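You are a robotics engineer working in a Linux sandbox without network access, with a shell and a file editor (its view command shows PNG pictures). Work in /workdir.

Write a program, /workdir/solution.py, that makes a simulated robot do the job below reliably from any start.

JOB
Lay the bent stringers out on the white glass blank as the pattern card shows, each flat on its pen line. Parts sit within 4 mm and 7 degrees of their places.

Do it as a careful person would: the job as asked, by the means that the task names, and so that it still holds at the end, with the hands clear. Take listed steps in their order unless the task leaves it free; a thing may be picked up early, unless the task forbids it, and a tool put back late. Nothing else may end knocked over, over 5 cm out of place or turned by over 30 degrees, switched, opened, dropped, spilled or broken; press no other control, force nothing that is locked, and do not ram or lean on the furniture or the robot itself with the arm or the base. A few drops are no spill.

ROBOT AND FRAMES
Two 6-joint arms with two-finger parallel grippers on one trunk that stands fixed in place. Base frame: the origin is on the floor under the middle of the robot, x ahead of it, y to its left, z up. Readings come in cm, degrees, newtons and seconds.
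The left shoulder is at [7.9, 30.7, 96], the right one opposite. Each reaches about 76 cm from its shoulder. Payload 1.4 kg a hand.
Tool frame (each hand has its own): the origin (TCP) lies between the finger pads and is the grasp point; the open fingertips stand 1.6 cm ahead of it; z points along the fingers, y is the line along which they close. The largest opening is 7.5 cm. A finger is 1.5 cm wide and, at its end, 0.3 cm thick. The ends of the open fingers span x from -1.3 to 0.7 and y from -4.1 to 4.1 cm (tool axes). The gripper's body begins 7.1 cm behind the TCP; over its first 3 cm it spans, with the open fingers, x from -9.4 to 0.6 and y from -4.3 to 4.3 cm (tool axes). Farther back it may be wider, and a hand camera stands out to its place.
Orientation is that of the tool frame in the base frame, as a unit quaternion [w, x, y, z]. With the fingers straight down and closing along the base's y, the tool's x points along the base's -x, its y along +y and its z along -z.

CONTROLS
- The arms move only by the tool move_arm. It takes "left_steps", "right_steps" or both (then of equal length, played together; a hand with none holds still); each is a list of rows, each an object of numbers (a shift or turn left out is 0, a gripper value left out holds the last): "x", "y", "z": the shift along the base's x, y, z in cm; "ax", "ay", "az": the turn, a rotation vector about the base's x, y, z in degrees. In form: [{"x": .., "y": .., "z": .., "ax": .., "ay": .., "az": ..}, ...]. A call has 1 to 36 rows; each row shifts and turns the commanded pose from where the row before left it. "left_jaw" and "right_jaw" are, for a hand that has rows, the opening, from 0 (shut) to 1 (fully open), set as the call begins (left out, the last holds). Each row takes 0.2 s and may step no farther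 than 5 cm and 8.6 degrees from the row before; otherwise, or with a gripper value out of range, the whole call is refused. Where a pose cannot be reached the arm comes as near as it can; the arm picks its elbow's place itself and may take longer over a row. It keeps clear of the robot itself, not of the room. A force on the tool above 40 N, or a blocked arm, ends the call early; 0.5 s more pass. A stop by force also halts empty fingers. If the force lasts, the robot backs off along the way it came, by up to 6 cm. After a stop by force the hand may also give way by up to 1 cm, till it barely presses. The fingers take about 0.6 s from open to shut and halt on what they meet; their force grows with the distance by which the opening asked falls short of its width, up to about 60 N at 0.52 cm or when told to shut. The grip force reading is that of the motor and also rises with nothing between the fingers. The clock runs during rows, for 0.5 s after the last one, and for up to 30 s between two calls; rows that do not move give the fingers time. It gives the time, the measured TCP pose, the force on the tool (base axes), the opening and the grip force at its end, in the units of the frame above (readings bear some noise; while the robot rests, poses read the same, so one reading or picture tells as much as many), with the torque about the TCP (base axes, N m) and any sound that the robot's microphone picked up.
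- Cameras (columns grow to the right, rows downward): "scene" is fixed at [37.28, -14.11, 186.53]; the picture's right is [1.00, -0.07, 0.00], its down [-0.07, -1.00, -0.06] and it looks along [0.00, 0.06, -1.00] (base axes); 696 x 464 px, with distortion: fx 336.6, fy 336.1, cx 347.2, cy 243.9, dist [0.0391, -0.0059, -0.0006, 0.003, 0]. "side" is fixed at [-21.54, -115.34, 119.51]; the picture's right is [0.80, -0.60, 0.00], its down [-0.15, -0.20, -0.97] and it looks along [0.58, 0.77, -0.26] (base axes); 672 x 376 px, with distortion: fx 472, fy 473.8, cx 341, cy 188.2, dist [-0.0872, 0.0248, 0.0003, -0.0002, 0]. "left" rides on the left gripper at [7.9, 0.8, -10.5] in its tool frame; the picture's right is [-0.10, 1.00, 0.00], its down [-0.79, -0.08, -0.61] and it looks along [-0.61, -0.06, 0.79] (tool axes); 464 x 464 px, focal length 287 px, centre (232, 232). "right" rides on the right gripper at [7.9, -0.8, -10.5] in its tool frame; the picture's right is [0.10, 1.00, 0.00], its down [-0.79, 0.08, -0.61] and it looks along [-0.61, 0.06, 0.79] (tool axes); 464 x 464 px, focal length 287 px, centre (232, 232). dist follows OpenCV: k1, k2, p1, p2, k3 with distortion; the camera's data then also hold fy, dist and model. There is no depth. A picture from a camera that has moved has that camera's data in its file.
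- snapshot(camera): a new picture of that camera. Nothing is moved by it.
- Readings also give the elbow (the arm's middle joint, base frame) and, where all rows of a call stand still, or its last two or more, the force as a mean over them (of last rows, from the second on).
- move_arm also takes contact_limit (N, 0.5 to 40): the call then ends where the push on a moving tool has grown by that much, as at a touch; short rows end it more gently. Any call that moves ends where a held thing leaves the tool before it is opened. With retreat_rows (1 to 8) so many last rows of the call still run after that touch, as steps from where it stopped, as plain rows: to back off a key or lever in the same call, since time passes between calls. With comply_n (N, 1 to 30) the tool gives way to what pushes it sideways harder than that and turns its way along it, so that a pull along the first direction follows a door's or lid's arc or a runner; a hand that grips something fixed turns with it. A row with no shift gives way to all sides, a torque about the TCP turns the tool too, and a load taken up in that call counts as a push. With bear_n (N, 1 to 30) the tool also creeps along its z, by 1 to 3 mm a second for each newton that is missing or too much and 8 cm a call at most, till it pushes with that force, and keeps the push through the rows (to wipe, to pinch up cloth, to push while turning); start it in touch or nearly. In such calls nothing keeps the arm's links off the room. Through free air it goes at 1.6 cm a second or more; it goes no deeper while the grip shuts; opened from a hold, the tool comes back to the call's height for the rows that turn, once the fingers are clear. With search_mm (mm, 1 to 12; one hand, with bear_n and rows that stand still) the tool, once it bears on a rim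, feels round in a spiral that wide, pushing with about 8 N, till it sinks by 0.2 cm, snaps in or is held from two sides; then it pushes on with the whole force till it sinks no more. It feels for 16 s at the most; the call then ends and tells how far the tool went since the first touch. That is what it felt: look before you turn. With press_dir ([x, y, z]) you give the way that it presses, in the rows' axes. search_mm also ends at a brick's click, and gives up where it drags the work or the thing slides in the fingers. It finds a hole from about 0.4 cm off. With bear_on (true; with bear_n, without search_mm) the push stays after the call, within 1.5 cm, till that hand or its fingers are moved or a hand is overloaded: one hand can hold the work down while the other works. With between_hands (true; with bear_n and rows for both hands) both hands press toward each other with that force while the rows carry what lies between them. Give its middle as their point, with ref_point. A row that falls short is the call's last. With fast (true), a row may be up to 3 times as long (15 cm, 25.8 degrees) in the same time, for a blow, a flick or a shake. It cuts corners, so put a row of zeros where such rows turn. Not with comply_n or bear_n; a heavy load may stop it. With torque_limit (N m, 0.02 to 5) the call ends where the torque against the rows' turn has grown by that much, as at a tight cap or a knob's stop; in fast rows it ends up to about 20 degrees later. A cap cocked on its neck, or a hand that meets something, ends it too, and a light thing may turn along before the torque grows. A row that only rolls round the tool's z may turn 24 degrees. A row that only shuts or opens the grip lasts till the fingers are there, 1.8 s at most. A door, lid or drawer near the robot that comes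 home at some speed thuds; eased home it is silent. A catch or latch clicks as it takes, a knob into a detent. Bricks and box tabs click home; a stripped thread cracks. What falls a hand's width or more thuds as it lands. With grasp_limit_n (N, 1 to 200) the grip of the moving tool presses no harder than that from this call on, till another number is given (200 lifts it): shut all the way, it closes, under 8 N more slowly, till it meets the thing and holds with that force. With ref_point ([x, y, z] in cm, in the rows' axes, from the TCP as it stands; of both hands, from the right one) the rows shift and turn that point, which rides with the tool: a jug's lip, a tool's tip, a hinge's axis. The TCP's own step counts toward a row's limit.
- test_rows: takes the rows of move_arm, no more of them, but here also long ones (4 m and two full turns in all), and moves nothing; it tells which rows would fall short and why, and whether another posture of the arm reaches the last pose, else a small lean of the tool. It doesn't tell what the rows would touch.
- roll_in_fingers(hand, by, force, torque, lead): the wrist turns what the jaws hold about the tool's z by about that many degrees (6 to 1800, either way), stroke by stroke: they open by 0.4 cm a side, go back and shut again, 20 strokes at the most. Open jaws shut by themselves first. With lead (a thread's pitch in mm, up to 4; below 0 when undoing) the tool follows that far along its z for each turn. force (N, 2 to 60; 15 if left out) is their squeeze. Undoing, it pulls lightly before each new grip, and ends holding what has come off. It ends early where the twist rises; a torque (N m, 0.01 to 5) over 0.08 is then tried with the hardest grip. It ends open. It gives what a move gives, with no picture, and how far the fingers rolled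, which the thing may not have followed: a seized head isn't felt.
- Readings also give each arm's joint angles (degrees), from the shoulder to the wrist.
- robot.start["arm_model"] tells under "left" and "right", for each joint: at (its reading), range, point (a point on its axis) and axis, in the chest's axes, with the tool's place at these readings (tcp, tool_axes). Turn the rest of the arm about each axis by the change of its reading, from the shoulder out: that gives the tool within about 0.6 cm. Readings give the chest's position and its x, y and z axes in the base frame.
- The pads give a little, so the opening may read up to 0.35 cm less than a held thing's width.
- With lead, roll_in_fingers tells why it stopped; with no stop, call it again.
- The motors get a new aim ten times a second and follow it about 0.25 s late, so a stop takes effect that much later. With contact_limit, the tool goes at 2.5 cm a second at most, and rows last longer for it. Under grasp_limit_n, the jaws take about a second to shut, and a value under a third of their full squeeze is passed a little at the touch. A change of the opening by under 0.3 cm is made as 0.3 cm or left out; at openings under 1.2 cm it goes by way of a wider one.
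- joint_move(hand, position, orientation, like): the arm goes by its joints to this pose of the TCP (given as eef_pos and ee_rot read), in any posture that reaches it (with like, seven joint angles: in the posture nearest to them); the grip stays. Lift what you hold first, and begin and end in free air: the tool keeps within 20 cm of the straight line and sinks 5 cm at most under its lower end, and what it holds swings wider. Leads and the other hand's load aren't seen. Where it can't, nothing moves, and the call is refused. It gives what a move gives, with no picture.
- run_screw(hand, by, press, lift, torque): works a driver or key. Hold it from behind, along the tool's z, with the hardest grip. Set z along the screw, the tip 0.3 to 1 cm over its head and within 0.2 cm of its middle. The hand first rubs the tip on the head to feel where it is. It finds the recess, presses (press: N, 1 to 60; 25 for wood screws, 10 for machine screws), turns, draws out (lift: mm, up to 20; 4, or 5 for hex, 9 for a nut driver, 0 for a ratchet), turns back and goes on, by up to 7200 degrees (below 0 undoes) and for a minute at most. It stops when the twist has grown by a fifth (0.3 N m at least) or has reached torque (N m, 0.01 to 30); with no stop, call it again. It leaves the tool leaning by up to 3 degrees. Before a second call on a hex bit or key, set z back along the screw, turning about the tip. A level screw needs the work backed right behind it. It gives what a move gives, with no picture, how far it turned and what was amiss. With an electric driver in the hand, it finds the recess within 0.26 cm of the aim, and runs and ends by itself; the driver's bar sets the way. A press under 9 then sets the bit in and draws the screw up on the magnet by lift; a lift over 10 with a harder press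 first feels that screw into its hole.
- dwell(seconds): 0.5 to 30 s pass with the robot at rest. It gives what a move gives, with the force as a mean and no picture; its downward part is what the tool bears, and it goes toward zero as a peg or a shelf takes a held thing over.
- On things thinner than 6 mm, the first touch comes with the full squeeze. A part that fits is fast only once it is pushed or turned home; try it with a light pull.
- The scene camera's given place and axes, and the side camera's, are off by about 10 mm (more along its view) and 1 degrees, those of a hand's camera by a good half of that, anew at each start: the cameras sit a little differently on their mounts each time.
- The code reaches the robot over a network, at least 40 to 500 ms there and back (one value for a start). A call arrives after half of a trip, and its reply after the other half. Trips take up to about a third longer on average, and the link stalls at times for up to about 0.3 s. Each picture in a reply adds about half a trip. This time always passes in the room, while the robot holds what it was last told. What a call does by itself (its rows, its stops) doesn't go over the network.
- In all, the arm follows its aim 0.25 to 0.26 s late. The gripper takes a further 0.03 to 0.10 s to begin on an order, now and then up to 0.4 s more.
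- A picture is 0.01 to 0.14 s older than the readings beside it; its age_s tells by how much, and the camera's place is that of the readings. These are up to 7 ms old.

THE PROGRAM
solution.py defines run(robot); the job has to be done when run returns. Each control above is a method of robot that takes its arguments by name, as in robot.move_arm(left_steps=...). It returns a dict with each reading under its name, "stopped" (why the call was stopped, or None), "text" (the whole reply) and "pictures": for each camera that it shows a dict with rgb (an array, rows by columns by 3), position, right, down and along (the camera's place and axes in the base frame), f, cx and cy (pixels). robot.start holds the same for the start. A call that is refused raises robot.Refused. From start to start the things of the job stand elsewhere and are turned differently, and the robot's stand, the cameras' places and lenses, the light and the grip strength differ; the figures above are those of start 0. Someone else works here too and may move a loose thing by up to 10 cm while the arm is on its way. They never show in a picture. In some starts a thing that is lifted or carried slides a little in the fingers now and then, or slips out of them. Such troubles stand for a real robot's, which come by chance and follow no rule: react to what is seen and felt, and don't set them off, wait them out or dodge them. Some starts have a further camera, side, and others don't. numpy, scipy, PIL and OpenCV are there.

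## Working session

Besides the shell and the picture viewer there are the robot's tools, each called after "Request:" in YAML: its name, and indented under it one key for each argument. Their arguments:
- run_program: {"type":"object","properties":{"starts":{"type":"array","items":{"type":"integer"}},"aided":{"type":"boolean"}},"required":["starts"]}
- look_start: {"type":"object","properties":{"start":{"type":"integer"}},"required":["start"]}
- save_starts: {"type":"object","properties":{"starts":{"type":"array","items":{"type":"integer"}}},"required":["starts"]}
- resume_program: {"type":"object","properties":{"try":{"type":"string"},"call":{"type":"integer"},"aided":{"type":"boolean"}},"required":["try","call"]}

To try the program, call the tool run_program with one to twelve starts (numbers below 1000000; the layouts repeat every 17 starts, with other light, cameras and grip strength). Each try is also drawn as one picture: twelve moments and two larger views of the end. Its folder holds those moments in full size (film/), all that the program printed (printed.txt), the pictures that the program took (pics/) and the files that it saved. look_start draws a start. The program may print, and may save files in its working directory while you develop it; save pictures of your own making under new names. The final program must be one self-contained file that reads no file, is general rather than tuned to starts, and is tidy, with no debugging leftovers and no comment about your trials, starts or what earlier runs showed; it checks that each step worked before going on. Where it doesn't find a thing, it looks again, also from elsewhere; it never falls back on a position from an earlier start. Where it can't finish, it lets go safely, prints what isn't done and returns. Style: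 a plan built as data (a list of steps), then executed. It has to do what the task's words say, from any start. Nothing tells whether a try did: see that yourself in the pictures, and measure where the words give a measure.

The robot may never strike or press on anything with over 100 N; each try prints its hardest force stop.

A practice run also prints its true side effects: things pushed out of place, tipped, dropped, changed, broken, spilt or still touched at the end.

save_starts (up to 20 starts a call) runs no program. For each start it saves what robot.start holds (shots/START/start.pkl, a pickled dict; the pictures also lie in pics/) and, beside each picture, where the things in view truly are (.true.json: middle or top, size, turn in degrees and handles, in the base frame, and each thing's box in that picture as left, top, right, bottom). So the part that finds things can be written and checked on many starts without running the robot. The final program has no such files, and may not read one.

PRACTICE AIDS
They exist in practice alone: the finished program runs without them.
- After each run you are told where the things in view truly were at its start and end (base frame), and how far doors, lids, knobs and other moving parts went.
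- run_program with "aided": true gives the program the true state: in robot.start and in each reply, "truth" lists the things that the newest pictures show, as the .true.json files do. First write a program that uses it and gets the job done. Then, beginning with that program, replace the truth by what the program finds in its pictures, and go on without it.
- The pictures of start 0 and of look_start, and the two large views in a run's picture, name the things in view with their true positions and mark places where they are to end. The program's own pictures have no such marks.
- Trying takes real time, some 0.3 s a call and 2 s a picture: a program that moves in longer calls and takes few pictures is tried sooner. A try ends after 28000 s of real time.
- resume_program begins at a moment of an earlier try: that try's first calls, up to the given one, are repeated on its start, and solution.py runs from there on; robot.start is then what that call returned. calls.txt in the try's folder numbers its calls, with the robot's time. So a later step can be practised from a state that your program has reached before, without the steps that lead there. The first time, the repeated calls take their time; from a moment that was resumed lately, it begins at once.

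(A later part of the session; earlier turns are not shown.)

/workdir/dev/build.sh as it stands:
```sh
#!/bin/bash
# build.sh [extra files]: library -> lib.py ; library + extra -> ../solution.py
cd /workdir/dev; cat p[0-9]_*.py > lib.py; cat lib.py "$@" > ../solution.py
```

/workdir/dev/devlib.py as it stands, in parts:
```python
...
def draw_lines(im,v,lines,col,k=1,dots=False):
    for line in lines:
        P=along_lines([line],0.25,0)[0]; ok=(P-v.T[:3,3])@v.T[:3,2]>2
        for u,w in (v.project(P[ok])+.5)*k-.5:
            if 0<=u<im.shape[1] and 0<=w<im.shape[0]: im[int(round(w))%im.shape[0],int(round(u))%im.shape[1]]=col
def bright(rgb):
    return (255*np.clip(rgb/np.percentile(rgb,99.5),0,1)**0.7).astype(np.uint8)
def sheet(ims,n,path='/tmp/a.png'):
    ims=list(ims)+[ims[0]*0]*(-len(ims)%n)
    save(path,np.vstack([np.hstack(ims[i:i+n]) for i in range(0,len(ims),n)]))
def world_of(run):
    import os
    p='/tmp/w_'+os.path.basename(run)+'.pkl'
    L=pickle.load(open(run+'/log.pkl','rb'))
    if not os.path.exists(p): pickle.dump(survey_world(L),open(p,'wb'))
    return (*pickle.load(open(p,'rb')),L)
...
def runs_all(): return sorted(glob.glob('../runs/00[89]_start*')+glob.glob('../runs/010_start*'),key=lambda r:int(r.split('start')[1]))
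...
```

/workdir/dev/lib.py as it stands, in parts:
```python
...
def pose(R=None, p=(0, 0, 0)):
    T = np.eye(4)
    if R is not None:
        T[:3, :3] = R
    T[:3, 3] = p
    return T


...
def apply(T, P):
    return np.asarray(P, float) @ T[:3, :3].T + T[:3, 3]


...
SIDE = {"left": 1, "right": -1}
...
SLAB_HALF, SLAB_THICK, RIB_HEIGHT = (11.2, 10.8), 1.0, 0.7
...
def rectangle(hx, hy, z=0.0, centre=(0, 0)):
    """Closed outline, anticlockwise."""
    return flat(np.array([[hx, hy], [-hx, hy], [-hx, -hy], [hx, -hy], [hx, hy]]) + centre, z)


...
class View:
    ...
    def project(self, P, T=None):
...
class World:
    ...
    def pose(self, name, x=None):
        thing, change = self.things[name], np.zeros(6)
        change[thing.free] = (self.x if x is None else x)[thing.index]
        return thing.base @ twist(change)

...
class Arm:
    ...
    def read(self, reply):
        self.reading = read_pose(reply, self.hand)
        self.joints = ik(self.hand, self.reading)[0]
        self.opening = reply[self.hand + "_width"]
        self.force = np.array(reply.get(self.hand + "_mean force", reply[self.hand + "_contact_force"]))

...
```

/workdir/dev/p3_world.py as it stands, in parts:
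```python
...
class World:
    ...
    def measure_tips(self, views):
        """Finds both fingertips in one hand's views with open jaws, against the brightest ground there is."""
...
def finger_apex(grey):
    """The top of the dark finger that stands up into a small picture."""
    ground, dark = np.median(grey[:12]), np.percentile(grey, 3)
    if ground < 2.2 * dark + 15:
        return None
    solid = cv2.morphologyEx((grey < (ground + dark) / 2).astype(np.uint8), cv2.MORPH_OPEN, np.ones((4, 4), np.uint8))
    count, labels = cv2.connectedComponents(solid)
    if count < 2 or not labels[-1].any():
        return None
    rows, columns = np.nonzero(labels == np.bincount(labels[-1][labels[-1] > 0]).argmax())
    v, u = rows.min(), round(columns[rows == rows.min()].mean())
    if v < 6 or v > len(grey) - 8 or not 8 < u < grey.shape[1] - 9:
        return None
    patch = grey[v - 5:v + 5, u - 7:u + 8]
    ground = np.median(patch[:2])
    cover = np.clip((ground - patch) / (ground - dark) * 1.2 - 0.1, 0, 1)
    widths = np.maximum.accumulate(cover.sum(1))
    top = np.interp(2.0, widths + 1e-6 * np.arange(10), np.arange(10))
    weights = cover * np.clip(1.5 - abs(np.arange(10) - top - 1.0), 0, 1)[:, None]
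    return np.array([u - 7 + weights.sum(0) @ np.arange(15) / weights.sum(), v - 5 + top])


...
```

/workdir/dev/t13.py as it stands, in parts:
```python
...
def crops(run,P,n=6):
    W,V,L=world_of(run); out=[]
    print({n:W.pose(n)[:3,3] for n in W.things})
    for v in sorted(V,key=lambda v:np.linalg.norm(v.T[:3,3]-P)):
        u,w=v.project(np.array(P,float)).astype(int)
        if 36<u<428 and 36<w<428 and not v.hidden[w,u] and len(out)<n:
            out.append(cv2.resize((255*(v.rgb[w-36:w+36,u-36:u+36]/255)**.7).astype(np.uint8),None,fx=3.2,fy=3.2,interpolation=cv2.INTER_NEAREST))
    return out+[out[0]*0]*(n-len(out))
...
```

```bash
cd /workdir/dev && cat p4_parts.py p5_arm.py
```

```text
# ------------------------------------------------------------ the stringers

KINDS = ["black", "red", "orange", "green", "blue"]
HUES = np.radians([0, 48, 130, -110])
UNSEEN = np.float32(200)
SHAPES = {kind: line - line.mean(0) for kind, line in PATTERN}


class Relief:
    """A map of the heights of the table, mat, blank, slabs and ribs; the card's ground counts as very high."""

    CELL, CORNER, SIZE = 0.1, np.array([0.0, -90.0]), (1000, 1700)

    def __init__(self, world):
        self.map = np.full(self.SIZE, TABLE, np.float32)
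        for name in ("mat", "left", "right", "blank"):
            if name in world.things:
                T = world.pose(name)
                self.fill(T, world.things[name].rim)
                for x, y, hx, hy in world.things[name].ribs:
                    self.fill(T, rectangle(hx, hy, RIB_HEIGHT, (x, y)))
        self.fill(world.card(), rectangle(25, CARD_HALF + 0.4, 30.0, (24.6, 0)))

    def cells(self, P):
        return (P[..., 1::-1] - self.CORNER[::-1]) / self.CELL

    def fill(self, T, rim):
        P, mask = apply(T, rim), np.zeros(self.SIZE, np.uint8)
        fill_hull(mask, self.cells(P))
        i, j = np.nonzero(mask)
        xy = np.c_[i, j] * self.CELL + self.CORNER
        self.map[i, j] = np.maximum(self.map[i, j], P[0, 2] - (xy - P[0, :2]) @ T[:2, 2] / T[2, 2])

    def height(self, P):
        return sample(self.map, self.cells(np.asarray(P)), TABLE, True)


def plane_to_picture(view, corner, cell, z):
    """The homography from the cells (column along y, row along x) of a level grid to a hand camera's pixels."""
    K = np.array([[view.f[0], 0, view.centre[0]], [0, view.f[1], view.centre[1]], [0, 0, 1]])
    return K @ view.T[:3, :3].T @ np.c_[(0, cell, 0), (cell, 0, 0), np.r_[corner, z] - view.T[:3, 3]]


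def disc(radius):
    return cv2.getStructuringElement(cv2.MORPH_ELLIPSE, (2 * radius + 1,) * 2)


def blur(image, sigma):
    return cv2.GaussianBlur(image, (0, 0), sigma)


def mark_rods(view, relief):
    """Gives a located view its evidence of each kind of rod, and the height above which that counts at each pixel."""
    size = view.log.shape[::-1]
    ground = np.full(view.log.shape, TABLE, np.float32)
    walls = np.zeros(view.log.shape, np.uint8)
    for z in TABLE + np.arange(0.05, 2.0, 0.1):
        top = cv2.warpPerspective(relief.map, plane_to_picture(view, relief.CORNER, relief.CELL, z), size,
                                  flags=cv2.INTER_NEAREST, borderValue=TABLE)
        ground[top > z], walls[top > z] = z, top[top > z] > z + 0.13
    u, v = np.meshgrid(*((np.arange(n, dtype=np.float32) - c) / f for n, c, f in zip(size, view.centre, view.f)))
    depth = (view.T[2, 3] - TABLE - 1) / np.maximum(-(u * view.T[2, 0] + v * view.T[2, 1] + view.T[2, 2]), 0.01)
    ground[(ground > TABLE + 1.9) | (view.hidden > 0) | (depth > 48)] = UNSEEN
    low = ground < TABLE + 0.3
    steps = cv2.morphologyEx(ground, cv2.MORPH_GRADIENT, disc(3)) > 0.12
    view.ground = [np.where((cv2.dilate(walls, disc(2)) > 0) | (steps & low), UNSEEN, ground)] + [ground] * 4

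    rgb = view.rgb.astype(np.float32)
    logs = np.log(blur(rgb, 0.7) + 0.06 * np.percentile(rgb, 99) + 4)
    chroma = logs - np.roll(logs, -1, 2)
    chroma -= (cv2.medianBlur(np.clip(chroma * 100 + 128, 0, 255).astype(np.uint8), 21) - 127.5) / 100
    strength, hue = np.hypot(chroma[..., 0], chroma[..., 1]), np.arctan2(chroma[..., 1], chroma[..., 0])
    colours = [strength / 0.3 * np.clip(2.2 - abs(wrap(hue - h)) / 0.4, 0, 1) for h in HUES]
    view.hue, view.strength = hue, strength
    grey = rgb.mean(2) + 3
    dark = (1 - grey / cv2.morphologyEx(blur(grey, 0.7), cv2.MORPH_CLOSE, disc(7))) / 0.6
    usual = cv2.medianBlur(np.clip(grey, 0, 255).astype(np.uint8), 15) + 0.5
    odd = abs(blur(grey, 0.4) - usual) / usual / 0.22
    view.width = width = np.clip(2 * ROD * view.f[0] / depth, 1, 6)
    view.rods = [ridges(e.astype(np.float32), width) for e in [np.where(low, odd, dark)] + colours]
    view.rods[0] *= np.clip(2 - blur(strength, 1.0) / 0.09, 0, 1)


def ridges(image, width, sigma=1.5):
    """How much each pixel looks like the middle of a bright line that wide; 1 for a line of height 1."""
    smooth = blur(image, sigma)
    xx, yy, xy, x, y = (cv2.Sobel(smooth, -1, i, j, scale=s) for i, j, s in
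                        ((2, 0, 0.25), (0, 2, 0.25), (1, 1, 0.25), (1, 0, 0.125), (0, 1, 0.125)))
    root = np.hypot((xx - yy) / 2, xy)
    across, along = root - (xx + yy) / 2, -root - (xx + yy) / 2
    spread = sigma ** 2 + 0.9 + width ** 2 / 12
    height = (across - 0.5 * abs(along)) * spread ** 1.5 * 2.5 / width
    off_middle = np.hypot(x, y) / np.maximum(across, 1e-6)
    return (np.maximum(height, 0) * np.clip(1.6 - off_middle / 1.2, 0, 1)).astype(np.float32)


def vote(evidence):
    return np.clip((evidence - 0.25) / 0.3, 0, 1)


def sweep(views, low, high):
    """For each kind, the points within a rectangle of the table where the views agree on a rod."""
    cell, levels = 0.17, TABLE + np.arange(0.1, 3.9, 0.17)
    size = tuple(int(n) for n in (np.asarray(high) - low)[::-1] / cell + 1)
    votes = [[(vote(e) * 100).astype(np.uint8) for e in view.rods] for view in views]
    best, height = np.zeros((2, len(KINDS)) + size[::-1], np.float32)
    for z in levels:
        total, count = np.zeros((len(KINDS),) + size[::-1], np.uint16), np.zeros((2,) + size[::-1], np.uint16)
        for view, images in zip(views, votes):
            H = plane_to_picture(view, low, cell, z)
            front = np.add.outer(H[2, 1] * np.arange(size[1]) + H[2, 2], H[2, 0] * np.arange(size[0])) > 0
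            seen = [cv2.warpPerspective((ground < z).view(np.uint8), H, size, flags=cv2.WARP_INVERSE_MAP) * front
                    for ground in view.ground[:2]]
            count += seen
            for k, image in enumerate(images):
                total[k] += cv2.warpPerspective(image, H, size, flags=cv2.WARP_INVERSE_MAP | cv2.INTER_LINEAR) * seen[k > 0]
        agreed = total / (count[[0, 1, 1, 1, 1]] + np.float32(0.8)) / 100
        height[agreed > best] = z
        best = np.maximum(best, agreed)
    sweep.maps = best, height
    return [np.c_[np.argwhere(b > 0.57) * cell + low, h[b > 0.57]] for b, h in zip(best, height)]


def segments(points):
    """The straight runs in a cloud of points, each as its two ends."""
    random, found = np.random.default_rng(0), []
    while len(points) >= 5 and len(found) < 60:
        pairs = cKDTree(points).query_pairs(2.2, output_type="ndarray")
        pairs = pairs[np.linalg.norm(points[pairs[:, 0], :2] - points[pairs[:, 1], :2], axis=1) > 0.6]
        if len(pairs) == 0:
            break
        a, b = points[random.permutation(pairs)[:300].T]
        ways, D = units(b - a), points - (a + b)[:, None] / 2
        t = np.einsum("kni,ki->kn", D, ways)
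        off = (D - t[..., None] * ways[:, None]) * (1, 1, 0.6)
        near = ((off * off).sum(2) < 0.03) & (abs(t) < 3.5)
        best = (near.sum(1) * (abs(ways[:, 2]) < 0.8)).argmax()
        run, t = np.flatnonzero(near[best]), t[best]
        run = run[np.argsort(t[run])]
        run = max(np.split(run, np.flatnonzero(np.diff(t[run]) > 1.6) + 1), key=len)
        if near[best].sum() < 5:
            break
        middle = points[run].mean(0)
        way = np.linalg.svd(points[run] - middle, full_matrices=False)[2][0]
        t = (points - middle) @ way
        ends = middle + np.outer([t[run].min(), t[run].max()], way)
        if len(run) >= 4 and np.linalg.norm(ends[1] - ends[0]) > 0.7:
            found.append(ends)
        rest = line_distance(flat(points[:, :2]), flat(ends[:, :2])) > 0.2
        rest[run] = False
        points = points[rest]
    return found


def line_distance(P, line):
    """The distance of points from a polyline."""
    a, d = line[:-1], np.diff(line, axis=0)
    D = np.asarray(P)[..., None, :] - a
    t = np.clip((D * d).sum(-1) / ((d * d).sum(-1) + 1e-9), 0, 1)
    return np.linalg.norm(D - t[..., None] * d, axis=-1).min(-1)


def rigid_fit(P, Q):
    """The pose that best carries the points P to Q."""
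    u, _, v = np.linalg.svd((Q - Q.mean(0)).T @ (P - P.mean(0)))
    R = u @ np.diag([1, 1, np.linalg.det(u @ v)]) @ v
    return pose(R, Q.mean(0) - R @ P.mean(0))


class Part:
    """A stringer, or a straight piece of one whose rest does not show."""

    def __init__(self, kind, T, shape=None):
        self.kind, self.T, self.whole = kind, T, shape is None
        self.shape = SHAPES[kind] if shape is None else shape
        self.samples, self.ways, self.legs = along_lines([self.shape], 0.25, 0.35 if self.whole else 0.15)

    def line(self):
        return apply(self.T, self.shape)

    def seen_in(self, view, P):
        uv = view.project(P)
        return (sample(view.ground[KINDS.index(self.kind)], uv, UNSEEN, True) < P[:, 2] + 0.12) \
            & ((P - view.T[:3, 3]) @ view.T[:3, 2] > 3)

    def fit(self, views, reaches=(0.35, 0.2, 0.12), spread=(0.1, 0.1, 0.1, 0.3, 0.3, 0.3)):
        """Moves the part onto its lines in the views; the spread tells how far it may turn and shift (world axes)."""
        x, first = np.zeros(6), self.T
        for reach in reaches:
            H = np.diag(np.array(spread, float) ** -2)
            g = H @ x
            P, ways = apply(self.T, self.samples), self.ways @ self.T[:3, :3].T
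            for view in views:
                show = self.seen_in(view, P)
                if show.sum() < 3:
                    continue
                scale = view.f[0] / np.linalg.norm(P[show] - view.T[:3, 3], axis=1)
                pixels = np.maximum(reach * scale, 1.5)
                cut = Across(view, P[show], ways[show], int(pixels.max()) + 2, spread=1)
                response = sample(view.rods[KINDS.index(self.kind)], cut.places, 0).mean(2)
                offset, height = cut.peaks(response, response > 0.3, pixels)
                J = pixel_jacobian(view, view.T, P[show], cut.normal) @ adjoint(pose(None, self.T[:3, 3]))
                w = vote(height) / (1 + (2 * offset / pixels) ** 2) / (0.4 + 0.002 * scale ** 2 * show.sum() ** 0.5)
                H += J.T @ (J * w[:, None])
                g -= J.T @ (w * offset)
            x -= np.linalg.solve(H, g)
            self.T = pose(rot(x[:3]) @ first[:3, :3], first[:3, 3] + x[3:])
        return self

    def votes(self, views, taken=None):
        """For each sample point the sum of the views' votes, and the number of views that see it."""
        P = apply(self.T, self.samples)
        total, count = np.zeros(len(P)), np.zeros(len(P))
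        for i, view in enumerate(views):
            show = self.seen_in(view, P)
            if show.any():
                uv = view.project(P)
                if taken is not None:
                    show &= sample(taken[i], uv, 1, True) == 0
                around = uv[:, None] + [(0, 0), (0.8, 0), (-0.8, 0), (0, 0.8), (0, -0.8)]
                total += show * vote(sample(view.rods[KINDS.index(self.kind)], around, 0).max(1))
                count += show
        return total, count

    def support(self, views, taken=None):
        """The length (cm) on each leg that the views bear out, and the whole length that they speak against."""
        total, count = self.votes(views, taken)
        agreed, weight = total / np.maximum(count, 1), np.minimum(count / 2, 1)
        return (0.25 * np.bincount(self.legs, weight * np.clip(agreed / 0.4 - 0.75, 0, 1)),
                0.25 * (weight * np.clip(1.5 - agreed / 0.4, 0, 1)).sum())


def corner_guesses(kind, pieces):
    """Parts that would have a bend where two straight pieces meet."""
    shape = SHAPES[kind]
    for a, b in itertools.permutations(pieces, 2):
        da, db = a[1] - a[0], b[1] - b[0]
        if abs(np.cross(unit(da), unit(db))[2]) < 0.5:
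            continue
        s, t = np.linalg.solve(np.c_[da[:2], -db[:2]], (b[0] - a[0])[:2])
        corners = a[0] + s * da, b[0] + t * db
        if abs(corners[0][2] - corners[1][2]) > 1.3:
            continue
        ways = [unit(piece.mean(0) - c) for piece, c in zip((a, b), corners)]
        spans = [(piece - c) @ way for piece, c, way in zip((a, b), corners, ways)]
        for k in range(1, len(shape) - 1):
            legs = shape[[k - 1, k + 1]] - shape[k]
            lengths = np.linalg.norm(legs, axis=1)
            if abs(ways[0] @ ways[1] - unit(legs[0]) @ unit(legs[1])) < 0.4 \
                    and all(span.min() > -1.2 and span.max() < length + 1.5 for span, length in zip(spans, lengths)):
                P = [shape[k] + unit(leg) * d for leg, span in zip(legs, spans) for d in span]
                yield Part(kind, rigid_fit(np.array(P), np.vstack([a, b])))


def find_parts(views, low, high):
    """The stringers, and the loose straight pieces, that the views show within a rectangle of the table."""
    pieces = {kind: segments(points) for kind, points in zip(KINDS, sweep(views, low, high))}
    guesses = []
    for kind in KINDS:
        for guess in corner_guesses(kind, pieces[kind]):
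            if not any(g.kind == kind and line_distance(guess.line(), g.line()).max() < 0.3
                       and line_distance(g.line(), guess.line()).max() < 0.3 for g in guesses):
                guesses.append(guess.fit(views))
    taken = [np.zeros(view.log.shape, np.uint8) for view in views]

    def merit(part):
        legs, against = part.support(views, taken)
        if part.whole:
            return legs.sum() - against - 1.0 if np.sort(legs)[-2] > 0.45 and against < 0.45 * legs.sum() else 0
        return legs.sum() - 2 * against - 0.5

    def choose(options):
        chosen = []
        while options:
            merits = [merit(part) for part in options]
            best = options[int(np.argmax(merits))]
            if max(merits) > 0:
                best.merit = max(merits)
                chosen.append(best)
                for view, mask in zip(views, taken):
                    P = along_lines([best.line()], 0.3, 0)[0]
                    if ((P - view.T[:3, 3]) @ view.T[:3, 2]).min() > 3:
                        cv2.polylines(mask, [np.round(view.project(P)).astype(np.int32)], False, 1, 4)
            options = [part for part, m in zip(options, merits) if m > 0 and part is not best]
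        return chosen

    parts = choose(guesses)
    stubs = [Part(kind, pose(None, ends.mean(0)), ends - ends.mean(0)) for kind in KINDS for ends in pieces[kind]]
    return parts, choose([stub.fit(views) for stub in stubs if merit(stub) > -1])


# -------------------------------------------------------------------- arms

CAMERA_PLACE = np.array([7.9, 0.0, -10.45])
BEAM = np.array([[-20.0, -42.0, 80.0], [17.5, 42.0, 90.0]])


def hand_balls(hand, a, opening):
    """Balls that cover the hand and wrist above the fingertips: (centres, radii)."""
    points, axes, tool = links(hand, a)
    w = opening / 2
    balls = np.array([[-0.8, w + 0.3, -1.8, 1.7], [-0.8, -w - 0.3, -1.8, 1.7],
                      [-1.8, w + 1.5, -5.2, 3.0], [-1.8, -w - 1.5, -5.2, 3.0],
                      [-1.8, 2.3, -8.3, 3.0], [-1.8, -2.3, -8.3, 3.0],
                      [-7.0, 2.3, -8.3, 3.0], [-7.0, -2.3, -8.3, 3.0],
                      [8.4, 0.8 * SIDE[hand], -11.3, 2.3], [3.0, 0.0, -12.5, 1.5],
                      [-CRANK, 0.0, -12.5, 3.2], [-CRANK, 0.0, -17.0, 3.5]])
    centres = np.vstack([apply(tool, balls[:, :3]), points[4] + 7.0 * axes[4], points[3]])
    return centres, np.r_[balls[:, 3], 3.9, 4.0]


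def box_distance(P, low, high):
    return np.linalg.norm(np.maximum(np.maximum(low - P, P - high), 0), axis=-1)


def room(hand, a, opening, card):
    """The least distance of the hand from the card, the robot's beam and the things on the table."""
    centres, radii = hand_balls(hand, a, opening)
    on_card = apply(inv(card @ pose(ry(CARD_LEAN))), centres)
    gaps = [box_distance(on_card, (0, -CARD_HALF, -5), (30, CARD_HALF, CARD_HEIGHT)),
            box_distance(centres, *BEAM), card[0, 3] + 14.0 - centres[:, 0]]
    return min((np.min(gaps, 0) - radii).min(), (centres[2:, 2] - radii[2:]).min() - TABLE - 1.0)


def row(a, b):
    """The move_arm row that leads from pose a to pose b."""
    values = np.r_[b[:3, 3] - a[:3, 3], np.degrees(rotvec(b[:3, :3] @ a[:3, :3].T))]
    return dict(zip(("x", "y", "z", "ax", "ay", "az"), map(float, values)))


def line_path(a, b, step, turn=6.0):
    """Poses on the straight way from a to b, without a."""
    v, d = rotvec(b[:3, :3] @ a[:3, :3].T), b[:3, 3] - a[:3, 3]
    n = int(max(np.linalg.norm(d) / step, math.degrees(np.linalg.norm(v)) / turn)) + 1
    return [pose(rot(v * t) @ a[:3, :3], a[:3, 3] + d * t) for t in np.linspace(0, 1, n + 1)[1:]]


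def joint_path(hand, a, b):
    """Joint angles on the way from a to b, without a, a row apart."""
    probe = [fk(hand, a + (b - a) * t) for t in np.linspace(0, 1, 9)]
    rows = max(max(np.linalg.norm(p[:3, 3] - q[:3, 3]) / 3.5,
                   math.degrees(np.linalg.norm(rotvec(p[:3, :3] @ q[:3, :3].T))) / 7.5)
               for p, q in zip(probe, probe[1:]))
    return [a + (b - a) * t for t in np.linspace(0, 1, int(rows * 8) + 2)[1:]]


class Trouble(Exception):
    """A step did not work."""


class Arm:
    """One arm. It is aimed with true tool poses, which the world's model turns into what the joints must read."""

    def __init__(self, robot, world, hand):
        self.robot, self.world, self.hand = robot, world, hand
        self.read(robot.start)
        self.command = self.reading
        self.error = np.eye(4)
        self.rest = pose(rz(0.8 * SIDE[hand]) @ DOWN, (21.0, 46.0 * SIDE[hand], 96.0))

    def read(self, reply):
        self.reading = read_pose(reply, self.hand)
        self.joints = ik(self.hand, self.reading)[0]
        self.opening = reply[self.hand + "_width"]
        self.force = np.array(reply.get(self.hand + "_mean force", reply[self.hand + "_contact_force"]))

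    def tool(self):
        return self.error @ self.world.tool(self.hand, self.joints)

    def aim(self, T):
        return self.world.reading_for(self.hand, inv(self.error) @ T)

    def play(self, poses, opening=None, **options):
        """Commands the poses, a row each; tells whether they all ran."""
        if opening is not None:
            options[self.hand + "_jaw"] = float(np.clip(opening / JAW, 0, 1))
        for first in range(0, len(poses), 36):
            path = [self.command] + poses[first:first + 36]
            rows = {self.hand + "_steps": [row(a, b) for a, b in zip(path, path[1:])]}
            reply = self.robot.move_arm(**rows, **options)
            self.read(reply)
            astray = np.linalg.norm(path[-1][:3, 3] - self.reading[:3, 3]) > 2.5
            self.command = self.reading if reply["stopped"] or astray else path[-1]
            if reply["stopped"] or astray:
                print("STOP", self.hand, reply["stopped"], path[-1][:3, 3], self.reading[:3, 3])
                return False
        return True

    def slide(self, T, step=1.5, still=2, **options):
        """Goes straight to a true pose."""
        goal = self.aim(T)
        return self.play(line_path(self.command, goal, step) + [goal] * still, **options)

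    def route(self, goal):
        """Joint angles on a way to a pose that keeps the hand clear of the room, by way of a high pose if need be."""
        a, b = ik(self.hand, self.command)[0], ik(self.hand, goal)[0]
        floor = min(self.command[2, 3], goal[2, 3], 84.0) - 0.7
        wanted = min(2.5, *(self.room(q) - 0.3 for q in (a, b)))
        ways = [[a, b]] + [[a, np.r_[(a[0] + b[0]) / 2, np.radians(high), 0, (a[5] + b[5]) / 2], b]
                           for high in ((10, 0, -25), (0, 0, -10), (-10, 5, -2))]
        ways.append([a, np.r_[a[0], np.radians([-5, 5, -5, 0]), a[5]], np.r_[b[0], np.radians([-5, 5, -5, 0]), b[5]], b])
        paths = [sum((joint_path(self.hand, p, q) for p, q in zip(way, way[1:])), []) for way in ways]
        lack = [max(0, max(max(wanted - self.room(q), floor - fk(self.hand, q)[2, 3]) for q in path)) for path in paths]
        return paths[int(np.argmin(lack))]

    def room(self, joints, opening=JAW):
        return room(self.hand, joints, opening, self.world.card())

    def travel(self, T, still=3, **options):
        """Goes through free air to a true pose."""
        self.error = np.eye(4)
        goal = self.aim(T)
        return self.play([fk(self.hand, a) for a in self.route(goal)] + [goal] * still, **options)

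    def look_pose(self, target, distance, azimuth):
        """A free pose that shows the target, as near as may be to the given distance and direction."""
        for yaw, pitch, roll, scale in LOOK_CHOICES:
            R = rz(azimuth + yaw) @ ry(pitch) @ rx(roll) @ DOWN
            T = pose(R, target - R @ (CAMERA_PLACE + distance * scale * unit([-0.42, 0, 0.91])))
            a, margin = ik(self.hand, self.aim(T))
            if margin > 0.06 and T[2, 3] > 81 and self.room(a) > 2.5:
                return T
        return None

    def picture(self):
        picture = self.robot.snapshot(camera=self.hand)["pictures"][self.hand]
        return hand_view(picture, self.hand, self.opening, self.world.nominal[self.hand])


LOOK_CHOICES = sorted(itertools.product(np.radians(np.arange(-180, 180, 15)), np.radians([0, 10, -10, 20, -20, -30]),
                                        np.radians([0, 12, -12, 24, -24]), (1, 0.85, 1.15)),
                      key=lambda c: abs(c[0]) + 2 * abs(c[1]) + 2.5 * abs(c[2]) + 2 * abs(c[3] - 1))
```

```bash
cd /workdir/dev && cat probe4.py devlib.py t17.py t18.py t21.py
```

```text
import pickle
SURVEY=[(0,-5,0),(0,8,-70),(-7,14,-35),(8,14,20),(-6,28,0),(7,27,-90),(-11,38,35),(-3,46,-30),(10,44,10),(15,33,50),(17,18,-20),(3,30,80),(-12,22,-80),(-10,3,-40),(11,0,-45)]
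def run(robot):
    mounts={h:inv(read_pose(robot.start,h))@View(robot.start['pictures'][h]).T for h in SIDE}
    W=World(mounts); arms={h:Arm(robot,W,h) for h in SIDE}
    for m in arms.values(): m.travel(m.rest,opening=7.5)
    sc=robot.snapshot(camera='scene')
    lay=find_layout([View(sc['pictures']['scene'])]); l,b,r=lay
    W.put('blank',blank_at(planar(b[0],b[1],b[2]-np.pi/2,74.85),pen=False))
    for n,q in (('left',l),('right',r)): W.put(n,slab_at(planar(q[0],q[1],q[2]-np.pi/2,75)))
    log=dict(scene=sc['pictures']['scene'],truth=[sc['truth']],start=robot.start,views=[],layout=lay)
    mid=W.middle()
    for h,m in arms.items():
        s=SIDE[h]
        for dx,dy,az in SURVEY:
            T=m.look_pose(np.array([mid[0]+dx,mid[1]+s*dy,75]),26,s*math.radians(az))
            if T is None: print('no look',h,dx,dy); continue
            m.travel(T); r=robot.snapshot(camera=h); log['truth'].append(r['truth'])
            log['views'].append(dict(h=h,T=m.reading.copy(),w=m.opening,pic=r['pictures'][h]))
        m.travel(m.rest)
    pickle.dump(log,open('log.pkl','wb'))
from lib import *; from common import save; import pickle,time,sys,glob,warnings
warnings.simplefilter('ignore')
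np.set_printoptions(precision=2,suppress=True,linewidth=170)
def topv(v,T,half,ppc,z):
    g=(np.arange(int(2*half*ppc))+.5)/ppc-half; X,Y=np.meshgrid(g,-g)
    uv=v.project(apply(T,np.stack([X,Y,X*0+z],-1))); im=sample(v.rgb.astype(np.float32),uv); im[sample(v.hidden,uv,1,True)>0]=np.nan; return im
def survey_world(L):
    mounts={h:inv(read_pose(L['start'],h))@View(L['start']['pictures'][h]).T for h in SIDE}
    W=World(mounts); l,b,r=L['layout']
    W.put('blank',blank_at(planar(b[0],b[1],b[2]-np.pi/2,74.85),pen=False))
    for n,q in (('left',l),('right',r)): W.put(n,slab_at(planar(q[0],q[1],q[2]-np.pi/2,75)))
    V=[hand_view(e['pic'],e['h'],e['w'],mounts[e['h']]) for e in L['views']]
    build_world(W,V)
    return W,V
def draw_lines(im,v,lines,col,k=1,dots=False):
    for line in lines:
        P=along_lines([line],0.25,0)[0]; ok=(P-v.T[:3,3])@v.T[:3,2]>2
        for u,w in (v.project(P[ok])+.5)*k-.5:
            if 0<=u<im.shape[1] and 0<=w<im.shape[0]: im[int(round(w))%im.shape[0],int(round(u))%im.shape[1]]=col
def bright(rgb):
    return (255*np.clip(rgb/np.percentile(rgb,99.5),0,1)**0.7).astype(np.uint8)
def sheet(ims,n,path='/tmp/a.png'):
    ims=list(ims)+[ims[0]*0]*(-len(ims)%n)
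    save(path,np.vstack([np.hstack(ims[i:i+n]) for i in range(0,len(ims),n)]))
def world_of(run):
    import os
    p='/tmp/w_'+os.path.basename(run)+'.pkl'
    L=pickle.load(open(run+'/log.pkl','rb'))
    if not os.path.exists(p): pickle.dump(survey_world(L),open(p,'wb'))
    return (*pickle.load(open(p,'rb')),L)
NAMES={'long corner stringer':'black','short corner stringer':'red','hook stringer':'orange','square loop stringer':'green','zigzag stringer':'blue'}
def runs_all(): return sorted(glob.glob('../runs/00[89]_start*')+glob.glob('../runs/010_start*'),key=lambda r:int(r.split('start')[1]))
def truths(L):
    th={}
    for T in L['truth']:
        for t in (T if isinstance(T,list) else T['things']): th[(t['name'],tuple(t['centre']))]=t
    return list(th.values())
def bbox_centre(p):
    return apply(p.T,(p.shape.max(0)+p.shape.min(0))/2)
from devlib import *
from multiprocessing import Pool
def job(run):
    cv2.setNumThreads(1)
    W,V,L=world_of(run); R=Relief(W)
    for v in V: mark_rods(v,R)
    m=W.middle(); t=time.time(); parts,stubs=find_parts(V,m-(19,52),m+(25,52)); t=time.time()-t
    pickle.dump((parts,stubs),open('/tmp/p_'+run.split('/')[-1]+'.pkl','wb'))
    T=truths(L); b=[x for x in T if 'blank' in x['name']][0]; off=W.pose('blank')[:3,3]-b['centre']-(0,0,.3)
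    T=[x for x in T if x['name'] in NAMES]; s=f"{run[8:]} t={t:.0f} off={off} things={list(W.things)[3:]} tips={len(W.tips)} n={len(parts)}/{len(T)}"
    used=set(); dz=[]
    for x in T:
        c=[(np.linalg.norm((bbox_centre(p)-x['centre']-off)[:2]),i) for i,p in enumerate(parts) if p.kind==NAMES[x['name']] and i not in used]
        if c and min(c)[0]<1.8: used.add(min(c)[1]); dz.append(bbox_centre(parts[min(c)[1]])[2]-x['centre'][2])
        else: s+=f"\n   MISS {NAMES[x['name']]} {x['centre']} tilt {x['tilt']}"
    s+=f"\n   dz {np.min(dz):.2f}..{np.max(dz):.2f} min merit {min(p.merit for i,p in enumerate(parts) if i in used):.1f}"
    for i,p in enumerate(parts):
        if i not in used: s+=f"\n   EXTRA {p.kind} {bbox_centre(p)} {p.merit:.1f}"
    s+='\n   stubs '+' '.join(f"{p.kind}{bbox_centre(p).round(0)}{p.merit:.1f}" for p in stubs[:6])+f' ({len(stubs)})'
    return s
if __name__=='__main__':
    R=[r for r in runs_all() if len(sys.argv)<2 or r.split('start')[1] in sys.argv[1:]]
    with Pool(2) as p:
        for s in p.imap(job,R): print(s,flush=True)
from devlib import *
from multiprocessing import Pool
def job(run):
    cv2.setNumThreads(1); t=time.time()
    W,V,L=world_of(run); T=truths(L); s=f"{run[8:]} {time.time()-t:.0f}s tips={len(W.tips)} "
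    for n,key in (('blank','blank'),('left','slab'),('right','slab'),('card','card')):
        if n not in W.things: s+=f' NO {n}'; continue
        P=W.pose(n); c=[x for x in T if key in x['name']]
        if not c: continue
        x=min(c,key=lambda x:np.linalg.norm(P[:3,3]-x['centre'])); d=P[:3,3]-x['centre']
        if np.linalg.norm(d[:2])<15: s+=f" {n} {d[:2]} {(np.degrees(math.atan2(P[1,0],P[0,0]))-x['yaw']+45)%90-45:.1f}"
        if n=='blank': s+=f" z{d[2]-.3:.2f} tilt{np.degrees(P[:2,2])}"
    res=[]
    for v in V:
        r=np.concatenate([((v.project(apply(W.pose(n),E[:,:3]))-E[:,3:5])*E[:,5:7]).sum(1) for n,(E,d) in v.seen.items()]); due=sum(d for E,d in v.seen.values())
        if due>60: res.append((abs(r)<1.2).sum()/due)
    return s+f" mat {'mat' in W.things} fit {np.min(res):.2f} {np.median(res):.2f}"
if __name__=='__main__':
    R=[r for r in runs_all() if len(sys.argv)<2 or r.split('start')[1] in sys.argv[1:]]
    with Pool(2) as p:
        for s in p.imap(job,R): print(s,flush=True)
from devlib import *
ims=[]
for run in runs_all():
    W,V,L=world_of(run)
    for h in SIDE:
        if h in W.tips: continue
        views=[v for v in V if v.hand==h]
        for u,v in views[0].project(apex_points(7.5),W.mount(h)).astype(int):
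            crops = [view.rgb[v - 30:v + 30, u - 30:u + 30].astype(np.float32).mean(2) for view in views]
            crops.sort(key=lambda crop: -np.percentile(crop[:35], 30)); m=np.median(crops[:3],0); print(run,h,u,v,finger_apex(m))
            ims+=[cv2.resize(c.astype(np.uint8),None,fx=4,fy=4,interpolation=0) for c in crops[:4]+[m]]
if ims: sheet(ims,5)
```

```bash
cd /workdir/dev && export OMP_NUM_THREADS=1 OPENBLAS_NUM_THREADS=1 && ls /tmp/w_* | wc -l && python t21.py; cat common.py
```

```text
17
../runs/009_start4 left 303 194 [36.45 36.37]
../runs/009_start4 left 146 208 [33.23 30.22]
../runs/010_start12 left 304 183 None
../runs/010_start12 left 143 197 [28.46 31.47]
import numpy as np, cv2, pickle, json, glob
def project(cam,P):
    P=np.asarray(P,float); d=P-np.asarray(cam['position'])
    z=d@np.asarray(cam['along']); x=d@np.asarray(cam['right'])/z; y=d@np.asarray(cam['down'])/z
    if 'dist' in cam:
        k1,k2,p1,p2,k3=cam['dist']; r=x*x+y*y; g=1+k1*r+k2*r*r+k3*r**3
        x,y=x*g+2*p1*x*y+p2*(r+2*x*x), y*g+p1*(r+2*y*y)+2*p2*x*y
    return np.stack([cam['cx']+cam['f']*x, cam['cy']+cam.get('fy',cam['f'])*y],-1)
def top(cam,x0,x1,y0,y1,z,ppc):
    xs=np.arange(x1,x0,-1/ppc); ys=np.arange(y1,y0,-1/ppc)
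    X,Y=np.meshgrid(xs,ys,indexing='ij')
    uv=project(cam,np.stack([X,Y,np.full_like(X,z)],-1)).astype(np.float32)
    return cv2.remap(cam['rgb'],uv[...,0],uv[...,1],cv2.INTER_CUBIC)
def load(s): return pickle.load(open(f'/workdir/shots/{s}/start.pkl','rb'))
def truth(s):
    th={}
    for f in sorted(glob.glob(f'/workdir/shots/{s}/pics/*.true.json')):
        for t in json.load(open(f))['things']: th[(t['name'],tuple(t['centre']))]=t
    return list(th.values())
def save(p,im): cv2.imwrite(p,im[...,::-1] if im.ndim==3 else im)
```

View /tmp/a.png

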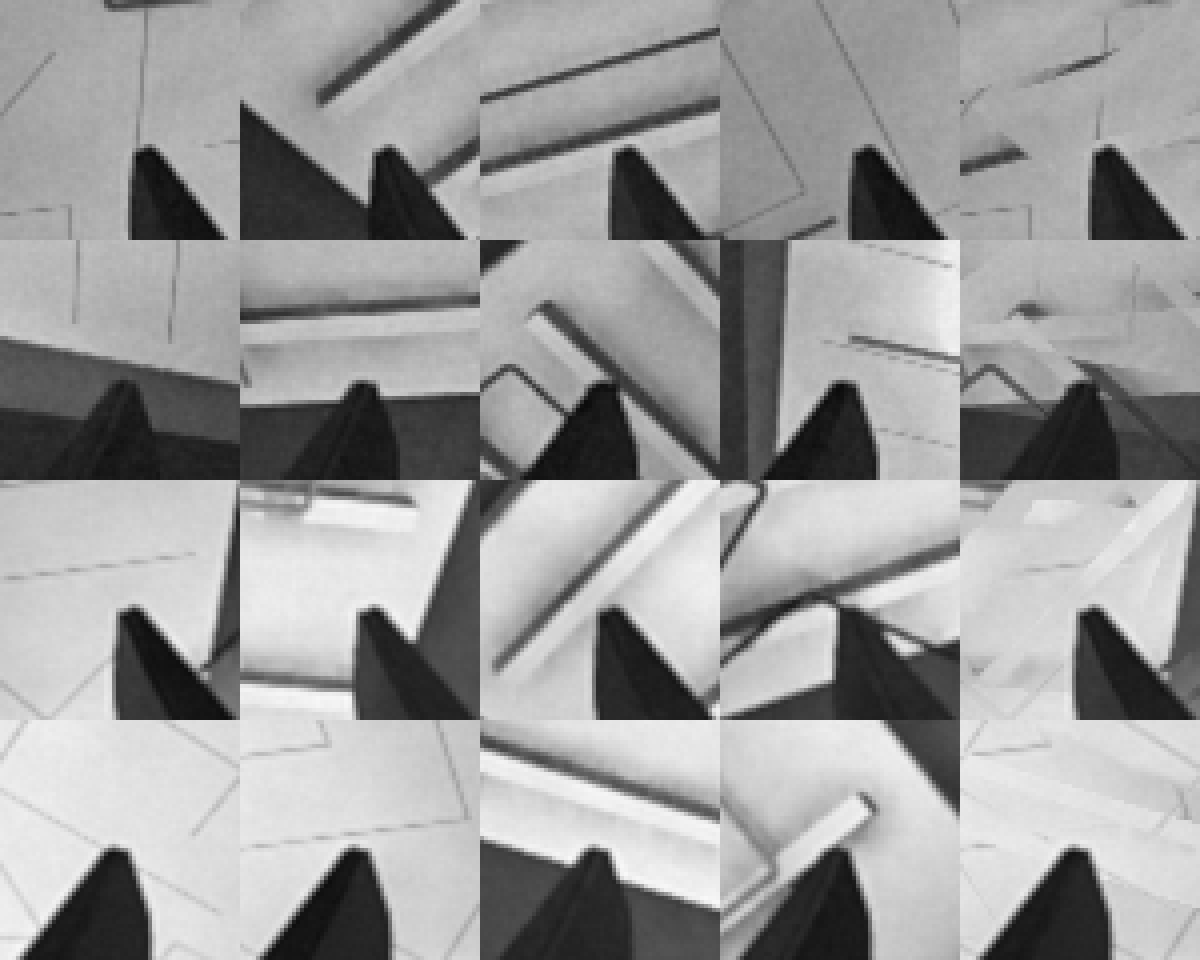

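```bash
cd /workdir/dev && export OMP_NUM_THREADS=1 OPENBLAS_NUM_THREADS=1 && python - <<'E'
s=open('p3_world.py').read()
s=s.replace("""            crops.sort(key=lambda crop: -np.percentile(crop[:35], 30))
            tip = finger_apex(np.median(crops[:3], 0))
""","""            tip = finger_apex(np.percentile(crops, 85, axis=0))
""")
s=s.replace("if ground < 2.2 * dark + 15:","if ground < 1.6 * dark + 15:")
open('p3_world.py','w').write(s)
E
./build.sh; cat > t22.py <<'E'
from devlib import *
ims=[]
for run in runs_all():
    W,V,L=world_of(run)
    for h in SIDE:
        views=[v for v in V if v.hand==h]
        old=W.tips.get(h,(0,np.zeros((2,2))))[1].copy()
        ok=W.measure_tips(views); print(run[8:],h,ok,(W.tips[h][1]-old).ravel() if ok else '')
E
python t22.py
```

```text
009_start0 left True [ 0.05 -0.05 -0.02 -0.19]
009_start0 right True [-0.35 -0.12 -0.02 -0.04]
009_start1 left True [ 0.02 -0.05  0.01 -0.04]
009_start1 right True [-0.04 -0.04  0.12 -0.21]
009_start2 left True [ 0.02 -0.    0.46 -0.13]
009_start2 right True [-0.08  0.02 -0.07  0.01]
009_start3 left True [ 0.03 -0.07  0.03 -0.02]
009_start3 right True [ 0.01 -0.06 -0.01 -0.01]
009_start4 left True [309.4  200.3  146.41 212.76]
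009_start4 right True [-0.06 -0.02  0.06  0.02]
009_start5 left True [ 0.03  0.05  0.16 -0.13]
009_start5 right True [-0.01 -0.06 -0.01 -0.03]
009_start6 left True [-0.14  0.01 -0.01 -0.01]
009_start6 right True [ 0.   -0.04 -0.01 -0.05]
009_start7 left True [ 0.04 -0.13  0.01 -0.02]
009_start7 right True [ 0.05 -0.08  0.05 -0.05]
008_start8 left True [ 0.02 -0.01  0.02 -0.07]
008_start8 right True [ 0.   -0.06  0.07 -0.07]
010_start9 left True [-0.04 -0.01  0.05 -0.01]
010_start9 right True [-0.02 -0.04 -0.01 -0.04]
010_start10 left True [ 0.04 -0.01 -0.02 -0.06]
010_start10 right True [-0.02 -0.06  0.02 -0.03]
010_start11 left True [-0.05  0.01 -0.   -0.04]
010_start11 right True [-0.   -0.02  0.03  0.07]
010_start12 left True [306.6  184.26 141.49 198.43]
010_start12 right True [ 0.06  0.01 -0.   -0.02]
008_start13 left True [-0.22 -0.02 -0.14 -0.05]
008_start13 right True [ 0.01 -0.05  0.02 -0.05]
010_start14 left True [-0.05 -0.02  0.03  0.01]
010_start14 right True [ 0.03 -0.06  0.01 -0.18]
010_start15 left True [-0.02 -0.01 -0.02 -0.05]
010_start15 right True [-0.01 -0.02 -0.   -0.04]
010_start16 left True [ 0.1  -0.03 -0.02 -0.07]
010_start16 right True [ 0.02 -0.03  0.05 -0.09]
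```

```bash
cd /workdir/dev && export OMP_NUM_THREADS=1 OPENBLAS_NUM_THREADS=1 && rm /tmp/w_*.pkl; python t18.py; cat t19.py t20.py
```

```text
009_start0 13s tips=2  blank [-0.09 -0.92] -1.2 z0.06 tilt[ 0.34 -0.05] left [ 0.51 -0.91] -1.6 right [-0.68 -0.85] -1.4 card [-7.22 -1.53] -1.6 mat True fit 0.67 0.89
009_start1 14s tips=2  blank [0.5 1.2] 2.0 z0.06 tilt[0.71 0.05] left [-0.46  1.24] 1.2 right [1.3  1.26] 1.8 card [-6.63  1.77] 2.4 mat True fit 0.38 0.91
009_start2 12s tips=2  blank [1.09 0.3 ] 0.8 z0.12 tilt[ 0.94 -0.11] left [0.8  0.27] 0.7 right [1.42 0.29] 0.8 card [-5.89  0.27] 1.0 mat True fit 0.55 0.94
009_start3 11s tips=2  blank [-0.94 -0.57] -0.9 z0.06 tilt[ 0.43 -0.02] left [-0.52 -0.52] -1.1 right [-1.43 -0.55] -0.8 card [-8.32 -0.91] -0.5 mat True fit 0.60 0.85
009_start4 12s tips=2  blank [-1.48  0.13] 0.1 z0.09 tilt[ 0.66 -0.02] left [-1.36  0.12] 0.2 right [-1.75  0.17] -0.2 card [-8.73  0.03] 0.0 mat True fit 0.12 0.87
009_start5 11s tips=2  blank [-1.11 -0.44] -0.4 z0.04 tilt[0.32 0.  ] left [-0.94 -0.43] -0.8 right [-2.89 -0.45] -0.7 card [-8.28 -0.61] 0.1 mat True fit 0.23 0.77
009_start6 12s tips=2  blank [-0.77  0.64] 1.1 z0.07 tilt[ 0.41 -0.06] left [-1.39  0.58] 0.7 right [-0.3   0.62] 0.9 card [-7.87  0.96] 1.2 mat True fit 0.04 0.93
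009_start7 12s tips=2  blank [0.62 0.15] 0.4 z0.06 tilt[0.37 0.03] left [0.38 0.13] 0.3 right [0.82 0.17] 0.8 card [-6.46  0.18] 0.7 mat True fit 0.62 0.91
008_start8 11s tips=2  blank [-0.56 -0.08] 0.6 z0.04 tilt[-0.53 -0.25] left [-0.74 -0.09] 0.3 right [-0.41 -0.02] 0.1 card [-7.88  0.04] 0.2 mat True fit 0.71 0.89
010_start9 12s tips=2  blank [0.87 1.41] 1.7 z0.15 tilt[ 0.31 -0.87] left [-0.27  1.43] 1.4 right [1.59 1.67] 1.2 card [-6.55  2.2 ] 1.4 mat True fit 0.69 0.90
010_start10 11s tips=2  blank [0.34 0.24] 0.0 z0.01 tilt[-0.42 -0.45] left [0.14 0.24] 1.0 right [0.62 0.34] 0.9 card [-6.84  0.51] 0.9 mat True fit 0.66 0.86
010_start11 11s tips=2  blank [-0.6   0.18] 0.6 z0.09 tilt[ 0.4  -0.06] left [-0.77  0.16] -0.1 right [-0.47  0.24] 0.5 card [-7.62  0.24] 0.2 mat True fit 0.79 0.93
010_start12 11s tips=2  blank [-0.41  0.74] 1.4 z0.02 tilt[0.52 0.01] left [-1.48  0.66] 1.3 right [0.19 0.66] 1.6 card [-7.57  1.13] 1.1 mat True fit 0.62 0.91
008_start13 12s tips=2  blank [ 0.54 -0.04] -0.1 z0.07 tilt[ 0.19 -0.01] left [ 0.6  -0.04] -0.5 right [ 0.57 -0.  ] -0.1 card [-6.51  0.19] -0.5 mat True fit 0.72 0.93
010_start14 12s tips=2  blank [ 0.6  -0.82] -0.5 z0.06 tilt[ 0.37 -0.02] left [ 1.06 -0.81] -0.5 right [-0.01 -0.73] -0.6 card [-6.49 -1.18] -1.5 mat True fit 0.53 0.88
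010_start15 11s tips=2  blank [-0.28  0.19] 0.9 z0.08 tilt[ 0.48 -0.05] left [-0.6   0.23] 1.1 right [0.05 0.31] 1.0 card [-7.48  0.46] 0.4 mat True fit 0.71 0.93
010_start16 12s tips=2  blank [-0.04  1.01] 1.4 z0.09 tilt[ 0.34 -0.  ] left [-1.1   1.09] 2.0 right [0.77 1.18] 2.0 card [-7.17  1.74] 1.5 mat True fit 0.72 0.93
from devlib import *
ims=[]
for run in runs_all():
    L=pickle.load(open(run+'/log.pkl','rb')); T=truths(L)
    d=[]
    for q,key in zip(L['layout'],('slab','blank','slab')):
        x=min([x for x in T if key in x['name']],key=lambda x:math.dist(x['centre'][:2],q[:2])); d.append(np.array(q[:2])-x['centre'][:2])
    print(run[8:],*d)
    if run.split('start')[1] in ('1','9','16'):
        v=View(L['scene']); im=cv2.resize(v.rgb,None,fx=3,fy=3,interpolation=cv2.INTER_CUBIC)
        draw_lines(im,v,[apply(planar(*q,74.9),rectangle(11.1,11.1)) for q in L['layout']],(255,0,0),3)
        u,w=(v.project(np.array([*L['layout'][1][:2],75]))*3).astype(int); ims.append(im[w-420:w+420,u-230:u+230])
sheet(ims,3)
from devlib import *
ims=[]
for run in ('009_start1','010_start9','010_start16'):
    L=pickle.load(open('../runs/'+run+'/log.pkl','rb'))
    mounts={h:inv(read_pose(L['start'],h))@View(L['start']['pictures'][h]).T for h in SIDE}
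    W=World(mounts); l,b,r=L['layout']
    W.put('blank',blank_at(planar(b[0],b[1],b[2]-np.pi/2,74.85),pen=False))
    for n,q in (('left',l),('right',r)): W.put(n,slab_at(planar(q[0],q[1],q[2]-np.pi/2,75)))
    V=[hand_view(e['pic'],e['h'],e['w'],mounts[e['h']]) for e in L['views']]
    for v in V[:3]:
        im=bright(v.rgb); draw_lines(im,v,[apply(W.pose(n),t.rim) for n,t in W.things.items()],(0,0,255))
        print(W.locate(v),W.pose('blank')[:3,3]); draw_lines(im,v,[apply(W.pose(n),t.rim) for n,t in W.things.items()],(255,0,0)); ims.append(im[:400])
sheet(ims,3)
```

```bash
cd /workdir/dev && export OMP_NUM_THREADS=1 OPENBLAS_NUM_THREADS=1 && cat > t23.py <<'E'
from devlib import *
ims=[]
def fitof(W,v):
    r=np.concatenate([((v.project(apply(W.pose(n),E[:,:3]))-E[:,3:5])*E[:,5:7]).sum(1) for n,(E,d) in v.seen.items()]); due=sum(d for E,d in v.seen.values())
    return (abs(r)<1.2).sum()/max(due,1),due
def overlay(W,v):
    im=bright(v.rgb)
    for n,t in W.things.items():
        draw_lines(im,v,[apply(W.pose(n),t.rim)]+[apply(W.pose(n),rectangle(hx,hy,RIB_HEIGHT,(x,y))) for x,y,hx,hy in t.ribs],(255,0,0))
    for n,(E,d) in v.seen.items():
        for u,w in E[:,3:5].round().astype(int):
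            if 0<=u<464 and 0<=w<464: im[w,u]=(0,255,0)
    return im
if __name__=='__main__':
  for s in sys.argv[1:]:
    run=[r for r in runs_all() if r.endswith('start'+s)][0]
    W,V,L=world_of(run)
    f=[fitof(W,v) for v in V]; o=sorted([i for i in range(len(V)) if f[i][1]>60],key=lambda i:f[i][0])
    print(s,[(i,round(f[i][0],2),f[i][1]) for i in o[:4]])
    ims+= [overlay(W,V[i]) for i in o[:(3 if s=='5' else 1)]]
  sheet(ims,3)
E
python t23.py 5 1 4 6
```

```text
5 [(24, np.float64(0.23), 96), (16, np.float64(0.37), 344), (19, np.float64(0.45), 287), (28, np.float64(0.51), 285)]
1 [(25, np.float64(0.38), 91), (20, np.float64(0.42), 253), (22, np.float64(0.63), 112), (26, np.float64(0.79), 149)]
4 [(27, np.float64(0.12), 147), (24, np.float64(0.69), 97), (7, np.float64(0.75), 256), (28, np.float64(0.75), 260)]
6 [(9, np.float64(0.04), 83), (22, np.float64(0.8), 213), (4, np.float64(0.8), 342), (27, np.float64(0.81), 271)]
```

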